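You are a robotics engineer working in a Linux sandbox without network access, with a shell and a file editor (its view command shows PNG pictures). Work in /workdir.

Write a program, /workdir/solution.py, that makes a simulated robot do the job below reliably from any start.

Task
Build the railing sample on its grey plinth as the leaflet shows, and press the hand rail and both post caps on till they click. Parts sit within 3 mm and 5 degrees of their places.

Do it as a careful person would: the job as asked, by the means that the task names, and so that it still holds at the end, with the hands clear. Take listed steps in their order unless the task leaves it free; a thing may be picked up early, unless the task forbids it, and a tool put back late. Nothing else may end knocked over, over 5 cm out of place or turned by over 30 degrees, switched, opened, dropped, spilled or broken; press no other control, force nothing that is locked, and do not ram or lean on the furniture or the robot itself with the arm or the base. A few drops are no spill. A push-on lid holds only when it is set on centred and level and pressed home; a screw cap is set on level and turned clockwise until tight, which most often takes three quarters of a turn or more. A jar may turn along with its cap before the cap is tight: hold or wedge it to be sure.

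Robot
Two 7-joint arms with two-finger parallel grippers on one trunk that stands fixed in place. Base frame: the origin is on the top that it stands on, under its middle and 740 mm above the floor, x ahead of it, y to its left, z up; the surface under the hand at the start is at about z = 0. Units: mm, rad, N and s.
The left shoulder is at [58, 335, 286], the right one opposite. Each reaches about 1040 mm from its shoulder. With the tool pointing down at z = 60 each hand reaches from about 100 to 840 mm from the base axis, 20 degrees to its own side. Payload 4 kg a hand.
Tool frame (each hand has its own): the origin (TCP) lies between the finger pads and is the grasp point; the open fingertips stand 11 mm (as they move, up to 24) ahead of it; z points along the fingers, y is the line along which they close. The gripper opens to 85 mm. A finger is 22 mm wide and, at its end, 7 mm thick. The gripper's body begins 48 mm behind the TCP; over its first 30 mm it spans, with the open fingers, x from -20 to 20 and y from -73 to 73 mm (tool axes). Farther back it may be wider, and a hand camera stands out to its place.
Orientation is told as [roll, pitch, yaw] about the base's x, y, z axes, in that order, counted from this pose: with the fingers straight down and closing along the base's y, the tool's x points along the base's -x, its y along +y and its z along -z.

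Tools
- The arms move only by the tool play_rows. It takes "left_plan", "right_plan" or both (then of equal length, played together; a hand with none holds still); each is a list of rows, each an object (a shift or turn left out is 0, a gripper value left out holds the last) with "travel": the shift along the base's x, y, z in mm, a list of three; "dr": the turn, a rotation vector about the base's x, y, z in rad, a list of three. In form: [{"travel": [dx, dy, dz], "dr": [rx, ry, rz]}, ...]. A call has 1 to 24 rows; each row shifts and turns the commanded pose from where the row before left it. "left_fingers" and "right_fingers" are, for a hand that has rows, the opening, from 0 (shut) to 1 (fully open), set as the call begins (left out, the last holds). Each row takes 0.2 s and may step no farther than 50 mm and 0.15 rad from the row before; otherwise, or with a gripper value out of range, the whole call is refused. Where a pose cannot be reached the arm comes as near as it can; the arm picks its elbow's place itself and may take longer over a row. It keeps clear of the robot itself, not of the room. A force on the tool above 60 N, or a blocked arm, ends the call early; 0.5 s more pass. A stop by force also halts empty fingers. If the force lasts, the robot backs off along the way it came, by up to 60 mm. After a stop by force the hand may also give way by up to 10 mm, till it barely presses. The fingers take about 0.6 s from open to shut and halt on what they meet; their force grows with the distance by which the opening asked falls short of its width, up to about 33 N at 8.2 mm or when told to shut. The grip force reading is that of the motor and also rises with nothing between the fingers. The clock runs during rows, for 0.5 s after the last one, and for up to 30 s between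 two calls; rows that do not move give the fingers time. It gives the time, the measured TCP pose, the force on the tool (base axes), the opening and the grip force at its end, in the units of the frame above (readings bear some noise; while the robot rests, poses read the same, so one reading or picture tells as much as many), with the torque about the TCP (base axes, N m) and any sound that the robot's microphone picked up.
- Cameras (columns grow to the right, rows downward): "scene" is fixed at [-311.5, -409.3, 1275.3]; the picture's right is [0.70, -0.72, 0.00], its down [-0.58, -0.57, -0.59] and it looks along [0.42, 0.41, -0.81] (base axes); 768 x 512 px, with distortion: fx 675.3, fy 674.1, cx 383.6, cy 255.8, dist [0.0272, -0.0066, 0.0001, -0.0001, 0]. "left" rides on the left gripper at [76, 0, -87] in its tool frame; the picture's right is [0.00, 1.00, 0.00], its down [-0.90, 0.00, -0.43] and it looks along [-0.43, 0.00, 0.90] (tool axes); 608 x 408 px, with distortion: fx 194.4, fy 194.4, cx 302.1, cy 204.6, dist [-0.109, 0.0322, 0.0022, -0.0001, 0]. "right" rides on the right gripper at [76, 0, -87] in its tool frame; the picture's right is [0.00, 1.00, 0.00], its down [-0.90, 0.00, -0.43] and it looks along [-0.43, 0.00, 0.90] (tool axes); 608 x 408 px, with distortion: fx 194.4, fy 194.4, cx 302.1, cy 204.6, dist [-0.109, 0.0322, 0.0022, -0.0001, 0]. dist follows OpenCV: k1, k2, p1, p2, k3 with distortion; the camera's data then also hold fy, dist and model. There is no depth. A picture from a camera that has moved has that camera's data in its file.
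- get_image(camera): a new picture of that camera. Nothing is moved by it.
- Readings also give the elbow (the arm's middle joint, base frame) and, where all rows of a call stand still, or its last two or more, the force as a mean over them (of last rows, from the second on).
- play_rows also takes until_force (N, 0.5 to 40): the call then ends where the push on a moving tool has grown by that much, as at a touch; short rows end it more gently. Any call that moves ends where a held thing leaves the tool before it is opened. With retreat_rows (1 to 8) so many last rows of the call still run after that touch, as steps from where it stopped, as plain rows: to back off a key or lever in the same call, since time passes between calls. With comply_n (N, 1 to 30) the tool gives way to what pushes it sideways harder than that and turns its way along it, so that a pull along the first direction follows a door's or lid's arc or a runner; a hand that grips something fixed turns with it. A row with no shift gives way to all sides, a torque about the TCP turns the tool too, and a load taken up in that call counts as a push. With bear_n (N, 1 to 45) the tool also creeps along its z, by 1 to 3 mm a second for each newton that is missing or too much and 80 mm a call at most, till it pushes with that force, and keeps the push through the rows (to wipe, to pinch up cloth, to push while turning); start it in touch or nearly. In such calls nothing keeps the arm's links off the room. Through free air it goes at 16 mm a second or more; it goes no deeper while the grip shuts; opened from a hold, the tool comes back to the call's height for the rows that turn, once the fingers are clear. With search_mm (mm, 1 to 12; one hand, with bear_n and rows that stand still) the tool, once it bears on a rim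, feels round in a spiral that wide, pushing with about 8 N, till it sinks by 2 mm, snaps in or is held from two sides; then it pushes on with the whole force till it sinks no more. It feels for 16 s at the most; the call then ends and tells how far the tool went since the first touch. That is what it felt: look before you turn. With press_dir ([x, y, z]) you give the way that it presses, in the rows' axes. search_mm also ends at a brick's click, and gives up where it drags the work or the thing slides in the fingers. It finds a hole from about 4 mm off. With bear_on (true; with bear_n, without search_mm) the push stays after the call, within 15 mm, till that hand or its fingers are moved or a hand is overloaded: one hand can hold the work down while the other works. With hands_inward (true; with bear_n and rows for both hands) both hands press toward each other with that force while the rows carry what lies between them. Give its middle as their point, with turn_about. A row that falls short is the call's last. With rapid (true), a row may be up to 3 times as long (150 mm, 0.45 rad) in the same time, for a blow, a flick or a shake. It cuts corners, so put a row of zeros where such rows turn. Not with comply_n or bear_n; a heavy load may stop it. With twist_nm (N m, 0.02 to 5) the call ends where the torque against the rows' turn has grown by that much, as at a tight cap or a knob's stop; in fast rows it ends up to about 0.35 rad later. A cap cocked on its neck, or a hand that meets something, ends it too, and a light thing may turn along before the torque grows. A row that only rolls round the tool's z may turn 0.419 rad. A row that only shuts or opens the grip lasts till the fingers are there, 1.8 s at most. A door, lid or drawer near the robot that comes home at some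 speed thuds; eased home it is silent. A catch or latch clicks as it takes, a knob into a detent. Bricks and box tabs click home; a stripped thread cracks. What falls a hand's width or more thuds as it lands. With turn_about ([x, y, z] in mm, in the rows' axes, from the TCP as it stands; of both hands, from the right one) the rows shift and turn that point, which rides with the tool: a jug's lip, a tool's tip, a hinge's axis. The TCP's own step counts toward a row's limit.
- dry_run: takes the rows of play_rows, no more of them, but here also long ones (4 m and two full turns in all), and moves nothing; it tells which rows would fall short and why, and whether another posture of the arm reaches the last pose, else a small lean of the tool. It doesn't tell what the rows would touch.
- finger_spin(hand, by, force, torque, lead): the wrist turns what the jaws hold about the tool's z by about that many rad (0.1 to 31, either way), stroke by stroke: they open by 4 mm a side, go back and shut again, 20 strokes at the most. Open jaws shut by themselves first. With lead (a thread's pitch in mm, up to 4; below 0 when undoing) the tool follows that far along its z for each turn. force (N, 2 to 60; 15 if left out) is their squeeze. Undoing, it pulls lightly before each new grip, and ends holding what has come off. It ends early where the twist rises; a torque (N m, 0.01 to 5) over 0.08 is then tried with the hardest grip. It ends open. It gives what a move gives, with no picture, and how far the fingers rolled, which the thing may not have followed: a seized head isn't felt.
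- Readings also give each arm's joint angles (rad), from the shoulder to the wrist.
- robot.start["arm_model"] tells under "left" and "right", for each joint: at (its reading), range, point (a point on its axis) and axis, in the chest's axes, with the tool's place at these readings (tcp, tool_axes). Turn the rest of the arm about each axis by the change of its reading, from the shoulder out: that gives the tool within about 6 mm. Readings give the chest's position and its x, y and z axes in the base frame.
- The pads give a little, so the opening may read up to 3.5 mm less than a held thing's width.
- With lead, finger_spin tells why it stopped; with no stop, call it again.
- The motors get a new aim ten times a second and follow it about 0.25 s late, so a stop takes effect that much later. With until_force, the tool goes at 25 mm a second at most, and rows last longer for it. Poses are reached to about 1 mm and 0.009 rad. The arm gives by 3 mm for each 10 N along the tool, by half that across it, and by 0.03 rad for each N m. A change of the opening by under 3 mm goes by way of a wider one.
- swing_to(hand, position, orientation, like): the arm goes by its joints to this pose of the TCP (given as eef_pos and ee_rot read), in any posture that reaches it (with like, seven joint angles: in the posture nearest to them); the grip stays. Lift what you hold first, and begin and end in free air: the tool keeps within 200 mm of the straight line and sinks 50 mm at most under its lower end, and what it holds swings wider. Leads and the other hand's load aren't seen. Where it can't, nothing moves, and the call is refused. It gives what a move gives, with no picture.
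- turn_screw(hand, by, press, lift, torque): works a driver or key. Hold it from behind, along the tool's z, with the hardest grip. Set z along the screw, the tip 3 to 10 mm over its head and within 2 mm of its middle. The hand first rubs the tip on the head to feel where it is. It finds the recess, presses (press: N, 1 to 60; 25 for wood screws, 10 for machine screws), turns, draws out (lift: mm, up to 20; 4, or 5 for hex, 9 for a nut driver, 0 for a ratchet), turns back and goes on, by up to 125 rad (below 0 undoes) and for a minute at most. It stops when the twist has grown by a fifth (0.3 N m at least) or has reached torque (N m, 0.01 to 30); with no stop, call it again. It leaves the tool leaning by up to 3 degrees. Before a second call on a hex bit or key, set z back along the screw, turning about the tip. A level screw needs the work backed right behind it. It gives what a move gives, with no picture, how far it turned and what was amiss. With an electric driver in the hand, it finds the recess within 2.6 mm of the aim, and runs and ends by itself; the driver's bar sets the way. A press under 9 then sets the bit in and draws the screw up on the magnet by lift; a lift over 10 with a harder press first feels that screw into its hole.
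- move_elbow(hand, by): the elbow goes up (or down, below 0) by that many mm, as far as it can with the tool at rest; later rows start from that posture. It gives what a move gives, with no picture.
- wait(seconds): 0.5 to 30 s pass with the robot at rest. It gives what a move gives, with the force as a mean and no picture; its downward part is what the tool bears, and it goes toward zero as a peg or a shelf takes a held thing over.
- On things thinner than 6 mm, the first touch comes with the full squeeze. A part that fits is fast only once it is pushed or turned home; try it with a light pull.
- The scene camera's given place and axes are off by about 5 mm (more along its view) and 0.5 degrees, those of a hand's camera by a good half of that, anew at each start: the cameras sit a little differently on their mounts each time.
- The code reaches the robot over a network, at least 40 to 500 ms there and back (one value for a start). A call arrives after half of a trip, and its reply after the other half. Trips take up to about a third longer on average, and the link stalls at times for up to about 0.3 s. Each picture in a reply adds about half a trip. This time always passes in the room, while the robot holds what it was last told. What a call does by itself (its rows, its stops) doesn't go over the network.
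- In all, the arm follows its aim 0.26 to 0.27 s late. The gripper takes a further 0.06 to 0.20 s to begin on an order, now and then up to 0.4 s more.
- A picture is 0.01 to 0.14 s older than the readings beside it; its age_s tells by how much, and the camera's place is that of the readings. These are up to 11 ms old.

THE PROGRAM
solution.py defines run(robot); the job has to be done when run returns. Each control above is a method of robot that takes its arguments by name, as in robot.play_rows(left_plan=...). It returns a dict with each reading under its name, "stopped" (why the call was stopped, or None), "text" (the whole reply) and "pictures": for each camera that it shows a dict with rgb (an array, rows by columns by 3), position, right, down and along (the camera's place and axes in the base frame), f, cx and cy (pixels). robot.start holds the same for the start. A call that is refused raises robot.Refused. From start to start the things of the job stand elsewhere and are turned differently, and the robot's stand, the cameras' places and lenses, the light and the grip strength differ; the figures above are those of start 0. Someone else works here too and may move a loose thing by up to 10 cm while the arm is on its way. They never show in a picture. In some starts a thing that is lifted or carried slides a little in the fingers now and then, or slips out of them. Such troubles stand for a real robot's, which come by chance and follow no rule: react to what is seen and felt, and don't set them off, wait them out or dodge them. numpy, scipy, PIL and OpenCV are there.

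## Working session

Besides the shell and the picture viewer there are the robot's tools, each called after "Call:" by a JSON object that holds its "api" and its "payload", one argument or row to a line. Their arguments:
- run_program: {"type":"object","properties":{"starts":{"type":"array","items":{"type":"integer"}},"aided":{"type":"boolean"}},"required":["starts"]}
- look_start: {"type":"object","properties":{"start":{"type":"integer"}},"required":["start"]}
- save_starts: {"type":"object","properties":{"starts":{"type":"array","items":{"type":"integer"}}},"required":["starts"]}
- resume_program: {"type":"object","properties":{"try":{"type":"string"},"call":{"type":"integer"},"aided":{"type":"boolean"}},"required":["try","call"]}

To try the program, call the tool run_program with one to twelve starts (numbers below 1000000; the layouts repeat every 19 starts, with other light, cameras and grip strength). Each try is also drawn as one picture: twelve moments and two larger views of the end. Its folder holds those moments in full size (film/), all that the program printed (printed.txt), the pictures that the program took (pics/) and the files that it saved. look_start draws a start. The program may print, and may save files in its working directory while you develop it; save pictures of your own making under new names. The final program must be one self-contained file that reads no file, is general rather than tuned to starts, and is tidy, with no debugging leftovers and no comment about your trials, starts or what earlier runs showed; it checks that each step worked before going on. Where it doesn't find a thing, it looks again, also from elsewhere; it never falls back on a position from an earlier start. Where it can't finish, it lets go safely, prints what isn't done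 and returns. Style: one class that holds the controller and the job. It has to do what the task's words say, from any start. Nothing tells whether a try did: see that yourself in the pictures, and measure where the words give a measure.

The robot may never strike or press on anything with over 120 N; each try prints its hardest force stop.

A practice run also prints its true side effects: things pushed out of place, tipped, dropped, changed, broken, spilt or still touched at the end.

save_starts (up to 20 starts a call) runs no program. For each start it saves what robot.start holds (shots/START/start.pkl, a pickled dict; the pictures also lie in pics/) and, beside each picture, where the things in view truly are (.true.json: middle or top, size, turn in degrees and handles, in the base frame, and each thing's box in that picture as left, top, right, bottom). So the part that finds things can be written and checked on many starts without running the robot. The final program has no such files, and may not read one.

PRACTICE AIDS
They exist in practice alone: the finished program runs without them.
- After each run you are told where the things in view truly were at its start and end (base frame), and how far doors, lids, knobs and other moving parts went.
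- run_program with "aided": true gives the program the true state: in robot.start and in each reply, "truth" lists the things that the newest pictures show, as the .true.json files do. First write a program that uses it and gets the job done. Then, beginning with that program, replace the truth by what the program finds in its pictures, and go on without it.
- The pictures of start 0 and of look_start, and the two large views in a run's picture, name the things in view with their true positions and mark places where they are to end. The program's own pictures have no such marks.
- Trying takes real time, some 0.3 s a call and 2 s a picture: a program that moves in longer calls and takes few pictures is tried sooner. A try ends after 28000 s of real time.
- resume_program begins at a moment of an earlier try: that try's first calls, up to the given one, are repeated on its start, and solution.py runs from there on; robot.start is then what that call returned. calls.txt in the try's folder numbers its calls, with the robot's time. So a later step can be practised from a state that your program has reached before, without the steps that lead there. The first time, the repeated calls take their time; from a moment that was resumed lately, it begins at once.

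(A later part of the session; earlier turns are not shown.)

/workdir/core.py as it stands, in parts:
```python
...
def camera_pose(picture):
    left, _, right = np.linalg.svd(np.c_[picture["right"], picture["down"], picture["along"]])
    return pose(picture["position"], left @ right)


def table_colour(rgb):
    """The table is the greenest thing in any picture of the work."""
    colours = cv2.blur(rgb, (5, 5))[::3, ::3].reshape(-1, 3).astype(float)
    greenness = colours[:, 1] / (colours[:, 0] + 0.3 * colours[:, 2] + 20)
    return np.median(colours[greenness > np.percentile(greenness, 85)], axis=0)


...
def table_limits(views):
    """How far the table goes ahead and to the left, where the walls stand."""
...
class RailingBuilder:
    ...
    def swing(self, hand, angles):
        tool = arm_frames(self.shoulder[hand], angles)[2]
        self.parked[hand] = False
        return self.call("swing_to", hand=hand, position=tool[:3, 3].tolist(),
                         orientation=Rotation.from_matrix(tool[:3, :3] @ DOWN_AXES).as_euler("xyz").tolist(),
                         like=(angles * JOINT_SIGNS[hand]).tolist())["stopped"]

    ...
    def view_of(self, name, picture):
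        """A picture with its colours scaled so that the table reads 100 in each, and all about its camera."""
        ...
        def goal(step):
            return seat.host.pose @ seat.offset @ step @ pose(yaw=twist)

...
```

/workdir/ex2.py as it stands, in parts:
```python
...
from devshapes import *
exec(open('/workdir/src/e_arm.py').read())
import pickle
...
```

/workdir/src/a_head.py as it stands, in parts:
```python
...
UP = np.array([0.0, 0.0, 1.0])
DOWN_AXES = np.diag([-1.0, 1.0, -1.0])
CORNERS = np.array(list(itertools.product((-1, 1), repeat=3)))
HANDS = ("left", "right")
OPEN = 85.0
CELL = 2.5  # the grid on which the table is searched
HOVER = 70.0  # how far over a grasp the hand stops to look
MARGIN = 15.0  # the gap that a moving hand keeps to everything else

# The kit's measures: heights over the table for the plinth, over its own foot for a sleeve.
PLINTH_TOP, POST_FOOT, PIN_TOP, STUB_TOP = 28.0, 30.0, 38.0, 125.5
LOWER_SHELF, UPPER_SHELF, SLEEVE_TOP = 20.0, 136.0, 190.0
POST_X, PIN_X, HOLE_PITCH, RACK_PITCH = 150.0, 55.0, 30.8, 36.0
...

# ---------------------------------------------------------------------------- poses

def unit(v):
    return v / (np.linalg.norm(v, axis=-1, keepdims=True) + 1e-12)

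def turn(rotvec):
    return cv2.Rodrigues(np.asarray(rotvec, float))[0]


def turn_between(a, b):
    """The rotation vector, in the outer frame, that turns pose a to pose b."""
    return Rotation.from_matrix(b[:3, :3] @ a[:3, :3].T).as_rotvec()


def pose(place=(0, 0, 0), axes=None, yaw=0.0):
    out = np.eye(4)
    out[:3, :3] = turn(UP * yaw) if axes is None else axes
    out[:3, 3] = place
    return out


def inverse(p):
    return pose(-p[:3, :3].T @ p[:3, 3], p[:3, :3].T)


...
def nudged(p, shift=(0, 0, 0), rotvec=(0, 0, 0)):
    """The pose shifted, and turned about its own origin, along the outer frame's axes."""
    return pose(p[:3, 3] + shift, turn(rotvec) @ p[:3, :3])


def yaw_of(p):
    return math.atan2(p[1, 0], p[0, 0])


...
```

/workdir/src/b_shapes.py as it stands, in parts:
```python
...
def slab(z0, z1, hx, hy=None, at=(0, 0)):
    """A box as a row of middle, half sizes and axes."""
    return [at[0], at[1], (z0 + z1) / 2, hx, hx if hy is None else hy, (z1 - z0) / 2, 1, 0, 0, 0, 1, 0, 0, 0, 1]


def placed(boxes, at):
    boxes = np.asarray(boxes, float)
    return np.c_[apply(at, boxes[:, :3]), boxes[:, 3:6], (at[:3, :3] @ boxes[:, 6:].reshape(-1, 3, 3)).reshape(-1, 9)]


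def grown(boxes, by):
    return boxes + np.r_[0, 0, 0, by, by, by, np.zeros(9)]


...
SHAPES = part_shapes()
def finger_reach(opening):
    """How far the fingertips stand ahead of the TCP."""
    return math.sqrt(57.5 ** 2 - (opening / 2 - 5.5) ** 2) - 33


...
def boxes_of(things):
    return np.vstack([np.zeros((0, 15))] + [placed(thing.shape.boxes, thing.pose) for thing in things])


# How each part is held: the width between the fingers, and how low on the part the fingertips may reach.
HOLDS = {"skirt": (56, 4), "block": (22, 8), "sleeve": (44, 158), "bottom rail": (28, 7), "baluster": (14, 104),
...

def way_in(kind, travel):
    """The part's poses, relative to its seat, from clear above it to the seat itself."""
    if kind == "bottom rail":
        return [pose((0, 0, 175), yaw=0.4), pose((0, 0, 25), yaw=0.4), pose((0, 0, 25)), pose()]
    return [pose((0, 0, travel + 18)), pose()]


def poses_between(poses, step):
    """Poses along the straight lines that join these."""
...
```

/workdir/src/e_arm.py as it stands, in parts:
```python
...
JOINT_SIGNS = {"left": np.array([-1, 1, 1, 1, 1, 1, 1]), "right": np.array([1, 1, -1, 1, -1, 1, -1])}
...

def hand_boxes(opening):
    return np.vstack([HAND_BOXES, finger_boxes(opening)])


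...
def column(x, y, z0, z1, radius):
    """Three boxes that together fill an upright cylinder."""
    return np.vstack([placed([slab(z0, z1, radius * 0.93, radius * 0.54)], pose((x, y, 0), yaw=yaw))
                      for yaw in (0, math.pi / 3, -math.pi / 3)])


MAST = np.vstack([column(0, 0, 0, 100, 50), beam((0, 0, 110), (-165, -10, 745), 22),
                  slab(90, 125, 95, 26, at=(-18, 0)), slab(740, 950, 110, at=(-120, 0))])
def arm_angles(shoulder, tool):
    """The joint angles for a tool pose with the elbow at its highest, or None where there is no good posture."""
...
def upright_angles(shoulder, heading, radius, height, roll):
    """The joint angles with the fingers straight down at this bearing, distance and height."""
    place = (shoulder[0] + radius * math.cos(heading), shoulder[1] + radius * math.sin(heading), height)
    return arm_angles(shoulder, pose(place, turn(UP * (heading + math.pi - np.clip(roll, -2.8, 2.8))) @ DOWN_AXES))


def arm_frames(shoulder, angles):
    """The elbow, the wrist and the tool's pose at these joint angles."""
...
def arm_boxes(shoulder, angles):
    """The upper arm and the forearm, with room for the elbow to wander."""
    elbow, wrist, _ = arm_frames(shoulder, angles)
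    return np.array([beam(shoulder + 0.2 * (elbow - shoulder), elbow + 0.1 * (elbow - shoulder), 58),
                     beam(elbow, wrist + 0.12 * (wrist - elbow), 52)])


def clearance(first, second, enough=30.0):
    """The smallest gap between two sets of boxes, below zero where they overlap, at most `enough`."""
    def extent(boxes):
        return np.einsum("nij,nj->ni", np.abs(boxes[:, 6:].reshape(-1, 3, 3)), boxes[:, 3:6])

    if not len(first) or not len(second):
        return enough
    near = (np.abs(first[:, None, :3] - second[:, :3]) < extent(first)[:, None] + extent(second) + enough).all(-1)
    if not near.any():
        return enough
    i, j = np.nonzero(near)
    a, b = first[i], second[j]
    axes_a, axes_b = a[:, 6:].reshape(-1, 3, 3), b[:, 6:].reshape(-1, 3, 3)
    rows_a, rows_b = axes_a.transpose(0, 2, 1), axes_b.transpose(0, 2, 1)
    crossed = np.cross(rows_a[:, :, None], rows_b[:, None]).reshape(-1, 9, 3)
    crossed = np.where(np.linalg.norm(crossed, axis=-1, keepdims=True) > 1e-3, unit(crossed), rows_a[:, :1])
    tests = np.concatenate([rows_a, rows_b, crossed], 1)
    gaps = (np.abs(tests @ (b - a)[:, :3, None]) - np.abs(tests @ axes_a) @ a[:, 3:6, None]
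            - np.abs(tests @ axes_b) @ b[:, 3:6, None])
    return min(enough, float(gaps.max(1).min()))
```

```bash
cd /workdir && cp -r src src_v2 && python - <<'E'
import re
def sub(path,a,b,n=1):
    s=open(path).read(); assert a in s,(path,a); open(path,'w').write(s.replace(a,b,n))
# head
sub('src/a_head.py','PLINTH_TOP, POST_FOOT, PIN_TOP, STUB_TOP = 28.0, 30.0, 38.0, 125.5','PLINTH_TOP, POST_FOOT, PIN_TOP, STUB_TOP = 28.0, 32.0, 38.0, 125.5')
sub('src/a_head.py','HOVER = 70.0  # how far over a grasp the hand stops to look\n','')
sub('src/a_head.py','''

# ---------------------------------------------------------------------------- poses
''','''

class Trouble(Exception):
    """A step did not go as it should."""


# ---------------------------------------------------------------------------- poses
''')
sub('src/a_head.py','''def yaw_of(p):''','''def raised(p, by):
    return nudged(p, UP * by)


def distance(a, b):
    return math.dist(a[:3, 3], b[:3, 3])


def yaw_of(p):''')
s=open('src/b_shapes.py').read()
i=s.index('# How each part is held'); j=s.index('def way_in')
s=s[:i]+'''def corners_of(boxes):
    return (boxes[:, None, :3] + CORNERS * boxes[:, None, 3:6] @ boxes[:, 6:].reshape(-1, 3, 3).transpose(0, 2, 1))


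def heights_of(boxes):
    """The lowest and the highest point of the boxes."""
    heights = corners_of(boxes)[..., 2]
    return heights.min(), heights.max()


@functools.cache
def symmetries(kind):
    """The changes of a part's frame that leave the part as it is."""
    shape = SHAPES[kind]
    turns = [pose(yaw=k * 2 * math.pi / shape.turns) for k in range(shape.turns)]
    flip = pose(UP * heights_of(shape.boxes)[1], DOWN_AXES)
    return turns + [flip @ each for each in turns if kind in ("skirt", "block", "baluster")]


@functools.cache
def fallen_poses(kind):
    """The other ways than upright in which a part can come to rest, each over the origin."""
    quarter, out = math.pi / 2, []
    tilts = {"sleeve": [(quarter, 0), (-quarter, 0), (0, quarter), (0, -quarter)], "baluster": [(0, quarter)],
             "block": [(0, quarter)], "light": [(0, quarter), (0, math.pi)]}
    for tilt in tilts.get(kind, []):
        axes = turn((*tilt, 0))
        points = SHAPES[kind].points @ axes.T
        out.append(pose(np.r_[-(points.min(0) + points.max(0))[:2] / 2, -points[:, 2].min()], axes))
    return out


# How each part is held: the width between the fingers, and how low on the part the fingertips may reach.
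HOLDS = {"skirt": (56, 4), "block": (22, 8), "sleeve": (44, 158), "bottom rail": (28, 7), "baluster": (14, 104),
         "top rail": (28, 3), "hand rail": (43, 5), "light": (44, 16), "cap": (54, 2.5)}

# The leaflet's steps: the part, what it is set on, its seats there (x, z, yaw), and how far it slides on.
STEPS = [("skirt", "plinth", [(-POST_X, PLINTH_TOP, 0), (POST_X, PLINTH_TOP, 0)], STUB_TOP - PLINTH_TOP),
         ("block", "plinth", [(-PIN_X, PLINTH_TOP, 0), (PIN_X, PLINTH_TOP, 0)], PIN_TOP - PLINTH_TOP),
         ("sleeve", "plinth", [(-POST_X, POST_FOOT, 0), (POST_X, POST_FOOT, math.pi)], STUB_TOP - POST_FOOT),
         ("bottom rail", "plinth", [(0, POST_FOOT + LOWER_SHELF, 0)], 13),
         ("baluster", "bottom rail", [(k * HOLE_PITCH, 6, 0) for k in range(-3, 4)], 21),
         ("top rail", "bottom rail", [(0, UPPER_SHELF - LOWER_SHELF, 0)], 18),
         ("hand rail", "top rail", [(0, 4, 0)], 14),
         ("light", "sleeve", [(0, SLEEVE_TOP - 13.2, 0)], 13.2),
         ("cap", "light", [(0, 33.6, 0)], 7)]


def grasp_pose(kind, pitch, offset):
    """The tool's pose in the part's frame, pitched about the line on which the fingers close."""
    width, lowest = HOLDS[kind]
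    axes = turn((0, pitch, 0)) @ DOWN_AXES
    tip = np.array([offset + 6 * axes[0, 2], 0, lowest + 11 * abs(math.sin(pitch))])
    return pose(tip - finger_reach(width - 2) * axes[:, 2], axes)


@functools.cache
def grasps_of(kind, upright):
    """The ways to hold a part, as (cost, grasp); a positive pitch raises the camera's side."""
    styles = [(pitch, 0) for pitch in (0, 0.2, 0.4, 0.6, 0.8)]
    if kind == "skirt":
        styles += [(0.5, 16), (0.6, 12), (0.7, 7)]
    if "rail" in kind:
        styles += [(pitch, offset) for pitch in (0, 0.3) for offset in (-50, -25, 25, 50)]
    elif not upright:
        styles = [(pitch, max(0, 6 * math.sin(pitch) + 11 * abs(math.cos(pitch)) + 2.6 - HOLDS[kind][0] / 2))
                  for pitch in np.arange(0.4, 2.8, 0.195)]
    styles = {(pitch * (6 - side) + abs(offset) / 20, side * pitch, side * offset)
              for pitch, offset in styles for side in (1, -1)}
    return [(cost, pose(yaw=quarter * math.pi / 2) @ grasp_pose(kind, pitch, offset))
            for cost, pitch, offset in sorted(styles) for quarter in range(0, 4, 2 if "rail" in kind else 1)]


'''+s[j:]
s=s.replace('''def way_in(kind, travel):
    """The part's poses, relative to its seat, from clear above it to the seat itself."""
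    if kind == "bottom rail":
        return [pose((0, 0, 175), yaw=0.4), pose((0, 0, 25), yaw=0.4), pose((0, 0, 25)), pose()]
    return [pose((0, 0, travel + 18)), pose()]
''','''def ways_in(kind, travel):
    """The ways on which a part can come from clear above its seat to just over it, as poses relative to the seat."""
    turned_in = {"bottom rail": 185, "top rail": 69, "hand rail": 65}
    if kind in turned_in:
        return [[pose(UP * turned_in[kind], yaw=yaw), pose(UP * (travel + 8), yaw=yaw), pose(UP * (travel + 8))]
                for yaw in (0.4, -0.4)]
    return [[pose(UP * (travel + 18))]]
''')
open('src/b_shapes.py','w').write(s)
E
cat > src/f_motion.py <<'E'


class RailingBuilder:
    """Drives the two arms, keeps track of the parts and builds the railing."""

    def __init__(self, robot):
        self.robot = robot
        self.state = dict(robot.start)
        chest = np.array(robot.start["chest position"])
        self.shoulder = {hand: np.r_[robot.start["arm_model"][hand]["point"][0][:2], 0] + chest for hand in HANDS}
        self.base = {hand: np.vstack([column(*self.shoulder[hand][:2], 0, 200, 50),
                                      column(*self.shoulder[hand][:2], 200, 340, 60)]) for hand in HANDS}
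        self.aim = {hand: self.tool(hand) for hand in HANDS}
        self.opening = dict.fromkeys(HANDS, OPEN)
        self.parked = dict.fromkeys(HANDS, False)
        self.hand = "right"  # the hand that moved last
        self.held = self.in_hand = None
        self.clicks = 0
        self.things = []
        self.doubtful = []  # spots round which the table has to be looked over again
        self.failed = []  # tool poses at which a grasp or a swing came to nothing
        pictures = robot.start["pictures"]
        self.white = {name: table_colour(picture["rgb"]) for name, picture in pictures.items()}
        self.mounts = {hand: np.eye(4) for hand in HANDS}
        self.camera_seat = inverse(self.tool("left")) @ camera_pose(pictures["left"])
        self.views = [self.view_of(name, picture) for name, picture in pictures.items()]
        self.far_x, self.far_y = table_limits(self.views)
        self.room = np.array([slab(-100, 0, 2000), slab(0, 1500, 50, 2000, at=(self.far_x + 80, 0)),
                              slab(0, 1500, 2000, 50, at=(0, self.far_y + 50))])
        self.clutter = np.array([slab(0, 290, 2000)])

    # ------------------------------------------------------------------------ readings and plain moves

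    def call(self, control, **arguments):
        """Use one of the robot's controls, take in its readings, and notice a click or a lost part."""
        reply = getattr(self.robot, control)(**arguments)
        self.state.update(reply)
        self.clicks += "click" in reply["text"]
        if self.held is not None:
            thing, before = self.held, self.held.pose
            thing.pose = self.tool(self.hand) @ self.in_hand
            if self.state[self.hand + "_width"] < HOLDS[thing.kind][0] - 6 or "left the tool" in reply["text"]:
                self.held, self.aim[self.hand] = None, self.tool(self.hand)
                self.lose(thing, before)
                raise Trouble(f"the {thing.kind} slipped out of the fingers")
        return reply

    def tool(self, hand):
        axes = Rotation.from_euler("xyz", self.state[hand + "_ee_rot"]).as_matrix() @ DOWN_AXES
        return pose(self.state[hand + "_eef_pos"], axes)

    def angles(self, hand):
        return np.array(self.state[hand + "_joint angles"]) * JOINT_SIGNS[hand]

    def force(self, hand):
        return float(np.linalg.norm(self.state[hand + "_contact_force"]))

    def move(self, hand, goal, control, **arguments):
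        """Make a move and keep track of the commanded pose; tell why the move stopped early, if it did."""
        self.hand, self.parked[hand] = hand, False
        stopped = self.call(control, **arguments)["stopped"]
        self.aim[hand] = self.tool(hand) if stopped or distance(goal, self.tool(hand)) > 4 else goal
        return stopped

    def slide(self, hand, goal, step=25.0, **guard):
        """Move the tool on a straight line."""
        shift, spin = goal[:3, 3] - self.aim[hand][:3, 3], turn_between(self.aim[hand], goal)
        count = min(24, int(max(np.linalg.norm(shift), np.linalg.norm(spin) * 200) / step) + 1)
        rows = [{"travel": (shift / count).tolist(), "dr": (spin / count).tolist()}] * count
        return self.move(hand, goal, "play_rows", **{hand + "_plan": rows}, **guard)

    def settle(self, hand, goal):
        """Move the tool to a pose in free air and take up what it falls short."""
        for _ in range(3):
            if self.slide(hand, goal, step=15) or distance(goal, self.tool(hand)) > 5:
                raise Trouble(f"the {hand} arm did not get where it should")
            here = self.tool(hand)
            if math.dist(goal[:2, 3], here[:2, 3]) < 0.8 and np.linalg.norm(turn_between(here, goal)) < 0.005:
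                return
            self.aim[hand] = here

    def fingers(self, hand, opening):
        """Open or shut the fingers and tell how wide they end."""
        self.call("play_rows", **{hand + "_plan": [{}], hand + "_fingers": min(opening / OPEN, 1.0)})
        self.opening[hand] = max(opening, self.state[hand + "_width"])
        return self.state[hand + "_width"]

    def swing(self, hand, angles):
        tool = arm_frames(self.shoulder[hand], angles)[2]
        orientation = Rotation.from_matrix(tool[:3, :3] @ DOWN_AXES).as_euler("xyz")
        if self.move(hand, tool, "swing_to", **{"hand": hand}, position=tool[:3, 3].tolist(),
                     orientation=orientation.tolist(), like=(angles * JOINT_SIGNS[hand]).tolist()):
            self.doubtful.append(self.tool(hand)[:2, 3])
            raise Trouble(f"the {hand} arm met something on its way")

    # ------------------------------------------------------------------------ keeping clear

    def others(self, *but):
        return [thing for thing in self.things if not any(thing is skipped for skipped in but)]

    def all_of(self, kind):
        return [thing for thing in self.things if thing.kind == kind]

    def robot_boxes(self, hand):
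        return np.vstack([self.base[hand], arm_boxes(self.shoulder[hand], self.angles(hand)),
                          placed(hand_boxes(self.opening[hand]), self.tool(hand))])

    def obstacles(self, hand, but=(), other_arm=True):
        """All that stands round this arm, less the held part and the things given."""
        other = other_hand(hand)
        return np.vstack([self.room, self.clutter, MAST, self.robot_boxes(other) if other_arm else self.base[other],
                          boxes_of(self.others(self.held, *but))])

    def carried(self, hand):
        """The boxes of the hand and of what it holds, in the tool's frame."""
        boxes = hand_boxes(self.opening[hand])
        if self.held is not None and hand == self.hand:
            return np.vstack([boxes, placed(self.held.shape.boxes, self.in_hand)])
        return boxes

    def gap(self, hand, postures, carried, obstacles):
        """The smallest gap of hand, load and arm to the obstacles over these postures."""
        shoulder = self.shoulder[hand]
        hands = np.vstack([placed(carried, arm_frames(shoulder, angles)[2]) for angles in postures])
        arms = np.vstack([arm_boxes(shoulder, angles) for angles in postures])
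        return min(clearance(hands, np.vstack([obstacles, self.base[hand]])), clearance(arms, obstacles) + MARGIN)

    def swing_gap(self, hand, start, end, carried, obstacles):
        """The gap along a swing; none at all if the tool would stray farther than a swing allows."""
        change = np.abs(end - start) @ [600, 650, 350, 450, 300, 310, 130]
        postures = np.linspace(start, end, int(change / 35) + 3)
        track = np.array([arm_frames(self.shoulder[hand], angles)[2][:3, 3] for angles in postures])
        stray = np.linalg.norm(track - np.linspace(track[0], track[-1], len(track)), axis=1).max()
        if stray > 170 or track[:, 2].min() < min(track[0, 2], track[-1, 2]) - 40:
            return -math.inf
        return self.gap(hand, postures, carried, obstacles)

    def route(self, hand, goal, refused=()):
        """The quickest free chain of swings to these joint angles, by way of raised and upright poses."""
        start, shoulder = self.angles(hand), self.shoulder[hand]
        carried, obstacles = self.carried(hand), self.obstacles(hand)
        gaps = [self.gap(hand, [start], carried, obstacles), max(3, self.gap(hand, [goal], carried, obstacles))]
        ends = [min(MARGIN, 0.7 * gap, gap - 1) for gap in gaps]
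        stops = [raised(arm_frames(shoulder, angles)[2], rise) for angles in (start, goal)
                 for rise in (60, 130, 210, 300)]
        nodes = [start, goal] + [arm_angles(shoulder, tool) for tool in stops]
        for share, radius, height in itertools.product((0, 0.33, 0.67, 1), (240, 400, 540), (280, 400)):
            between = start + share * (goal - start)
            for roll in {between[6], start[6], goal[6]}:
                nodes.append(upright_angles(shoulder, between[0], radius, height, roll))
        nodes = [node for node in nodes if node is not None]
        queue, before = [(0.0, 0.0, 0, 0)], {}
        while queue and 1 not in before:
            _, spent, node, last = heapq.heappop(queue)
            leg = np.array([nodes[last], nodes[node]])
            needed = min(ends[0] if last == 0 else MARGIN, ends[1] if node == 1 else MARGIN)
            if node in before or any(np.abs(leg - other).max() < 0.3 for other in refused if node):
                continue
            if node and self.swing_gap(hand, *leg, carried, obstacles) < needed:
                continue
            before[node] = last
            for onward, angles in enumerate(nodes):
                cost = spent + np.abs(angles - nodes[node]).max() + 0.1 * np.abs(angles - nodes[node]).sum() + 0.5
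                heapq.heappush(queue, (cost + np.abs(goal - angles).max() + 0.5 * (onward != 1), cost, onward, node))
        if 1 not in before:
            raise Trouble(f"the {hand} arm finds no free way")
        chain = [1]
        while before[chain[-1]]:
            chain.append(before[chain[-1]])
        return [nodes[node] for node in reversed(chain)]

    def travel(self, hand, goal):
        """Bring the arm to these joint angles through free air, by another way if one is refused."""
        refused = []
        while len(refused) < 5:
            for angles in self.route(hand, goal, refused):
                try:
                    self.swing(hand, angles)
                except self.robot.Refused:
                    refused.append(np.array([self.angles(hand), angles]))
                    break
            else:
                return
        raise Trouble(f"the {hand} arm finds no free way")

    def parking(self, hand, keep_clear):
        """A raised posture out to the arm's own side, as far round as the wall and the other arm's work allow."""
        side = 1 if hand == "left" else -1
        obstacles = np.vstack([self.obstacles(hand, other_arm=False), keep_clear])
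        for heading, (radius, height) in itertools.product(np.arange(1.3, -0.7, -0.1),
                                                           ((320, 400), (200, 450), (450, 400))):
            angles = upright_angles(self.shoulder[hand], side * heading, radius, height, self.angles(hand)[6])
            if self.gap(hand, [angles], self.carried(hand), obstacles) > 1.5 * MARGIN:
                return angles
        return None

    def park(self, hand, keep_clear=NO_BOXES):
        """Take an arm out of the other one's way."""
        if not self.parked[hand] or clearance(self.robot_boxes(hand)[6:], keep_clear) < MARGIN:
            angles = self.parking(hand, keep_clear)
            if angles is None:
                raise Trouble(f"the {hand} arm cannot make room")
            self.travel(hand, angles)
            self.parked[hand] = True
E
python - <<'E'
def sub(path,a,b,n=1):
    s=open(path).read(); assert a in s,(path,a); open(path,'w').write(s.replace(a,b,n))
sub('/workdir/src/f_motion.py','def move(self, hand, goal, control, **arguments):','def move(self, hand, goal, control, /, **arguments):')
sub('/workdir/src/f_motion.py','**{"hand": hand}, position','hand=hand, position')
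sub('/workdir/src/a_head.py','HANDS = ("left", "right")','NO_BOXES = np.zeros((0, 15))\nHANDS = ("left", "right")')
sub('/workdir/src/b_shapes.py','np.vstack([np.zeros((0, 15))] + [placed','np.vstack([NO_BOXES] + [placed')
sub('/workdir/src/e_arm.py','def hand_boxes(opening):','def other_hand(hand):\n    return HANDS[hand == "left"]\n\n\ndef hand_boxes(opening):')
E
cat > src/h_plan.py <<'E'

    # ------------------------------------------------------------------------ choosing hand and grasp

    def postures(self, hand, tools):
        """The joint angles at these tool poses, or None if the arm cannot go through them in one posture."""
        chain = []
        for tool in tools:
            chain.append(arm_angles(self.shoulder[hand], tool))
            if chain[-1] is None or np.abs(chain[-1] - chain[-2:][0]).max() > 1.2:
                return None
        return chain

    def leg(self, hand, tools):
        """The tool's poses down to a grasp or a seat, with their cost; None if the arm cannot reach them."""
        chain = self.postures(hand, tools + [raised(tools[-1], 60)])
        if chain is None:
            return None
        crowding = max(0, 300 - math.dist(tools[-1][:2, 3], self.shoulder[other_hand(hand)][:2])) / 30
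        failures = sum(distance(tools[-1], tool) < 15 and np.linalg.norm(turn_between(tools[-1], tool)) < 0.15
                       for tool in self.failed)
        return SimpleNamespace(tools=tools, chain=chain, cost=max(map(strain, chain)) + crowding + 3 * failures,
                               opening=None, squeeze=None)

    def finger_room(self, hand, leg, thing):
        """The widest opening with which the hand can pass along a leg, and the cost of the squeeze."""
        obstacles, width = self.obstacles(hand, but=[thing], other_arm=False), HOLDS[thing.kind][0]
        for path in (leg.tools[-1:], poses_between(leg.tools + [raised(leg.tools[-1], 60)], 12)):
            chain = self.postures(hand, path)
            if chain is None or self.gap(hand, chain, hand_boxes(width + 1), obstacles) < 2:
                return None, math.inf
        for slack, cost in ((8, 0), (5, 0.5), (3.5, 1.5), (2.5, 3)):
            if self.gap(hand, chain, hand_boxes(width + 2 * slack), obstacles) > 2:
                return width + 2 * slack, cost
        return None, math.inf

    def options(self, hand, things, seats):
        """All the ways in which this hand can reach one of the things, and then one of the seats."""
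        legs = {}
        for thing in things:
            frames = [thing.pose @ change for change in symmetries(thing.kind)]
            for cost, grasp in grasps_of(thing.kind, max(frame[2, 2] for frame in frames) > 0.9):
                picks = []
                for frame in frames:
                    tool = frame @ grasp
                    if tool[2, 2] < -0.3 and abs(tool[2, 1]) < 0.25:
                        key = (tool.round(2) + 0.0).tobytes()
                        if key not in legs:
                            legs[key] = self.leg(hand, [raised(tool, 40), tool])
                        picks += [(frame, legs[key])] if legs[key] else []
                for n, (seat, way) in enumerate((seat, way) for seat in seats for way in seat.ways if picks):
                    key = (n, grasp.tobytes())
                    if key not in legs:
                        legs[key] = self.leg(hand, [seat.pose @ step @ grasp for step in way + [pose()]])
                    put = legs[key]
                    for frame, pick in picks if put else ():
                        swings = np.abs(np.diff([self.angles(hand), pick.chain[0], put.chain[0]], axis=0)).max(1).sum()
                        yield SimpleNamespace(hand=hand, thing=thing, frame=frame, grasp=grasp, pick=pick, put=put,
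                                              seat=seat, way=way, cost=cost + pick.cost + put.cost + 0.3 * swings
                                              + 0.5 * self.parked[hand])

    def plan(self, things, seats):
        """The best choice of part, seat, hand and grasp, or None if there is none."""
        options = [option for hand in HANDS for option in self.options(hand, things, seats)]
        best, lowest = None, math.inf
        for option in sorted(options, key=lambda option: option.cost):
            hand, cost = option.hand, option.cost
            if cost >= lowest:
                break
            for leg in (option.pick, option.put):
                if cost < lowest and leg.squeeze is None:
                    leg.opening, leg.squeeze = self.finger_room(hand, leg, option.thing)
                cost += leg.squeeze or 0
            if cost < lowest:
                option.room = grown(np.vstack([arm_and_hand(self.shoulder[hand], angles)
                                               for angles in option.pick.chain + option.put.chain]), 20)
                if self.parking(other_hand(hand), option.room) is not None:
                    best, lowest = option, cost
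        return best

    def hover(self, hand, tool):
        """The lowest pose over this one from which the hand, with its load, can swing away freely."""
        carried, obstacles = self.carried(hand), self.obstacles(hand)
        best = tool
        for rise in range(0, 260, 20):
            chain = self.postures(hand, [tool, raised(tool, rise)])
            if chain is None:
                break
            best = raised(tool, rise)
            if self.gap(hand, chain[1:], carried, obstacles) > MARGIN:
                break
        return best

    def approach(self, hand, tool):
        """Swing to a free pose over this one, and come straight down to it."""
        above = self.hover(hand, tool)
        angles = arm_angles(self.shoulder[hand], above)
        if angles is None:
            raise Trouble("the place is out of reach")
        self.travel(hand, angles)
        if above[2, 3] > tool[2, 3]:
            self.settle(hand, tool)

    def withdraw(self, hand, rise):
        """Go straight up by at least that much, till the hand and its load are in free air."""
        if self.slide(hand, self.hover(hand, raised(self.tool(hand), rise)), step=12):
            raise Trouble(f"the {hand} hand was stopped on its way up")
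E
python - <<'E'
def sub(path,a,b,n=1):
    s=open(path).read(); assert a in s,(path,a); open(path,'w').write(s.replace(a,b,n))
sub('/workdir/src/e_arm.py','def clearance(','''def arm_and_hand(shoulder, angles):
    return np.vstack([arm_boxes(shoulder, angles), placed(hand_boxes(OPEN), arm_frames(shoulder, angles)[2])])


def clearance(''')
E
```

```text
(no output)
```

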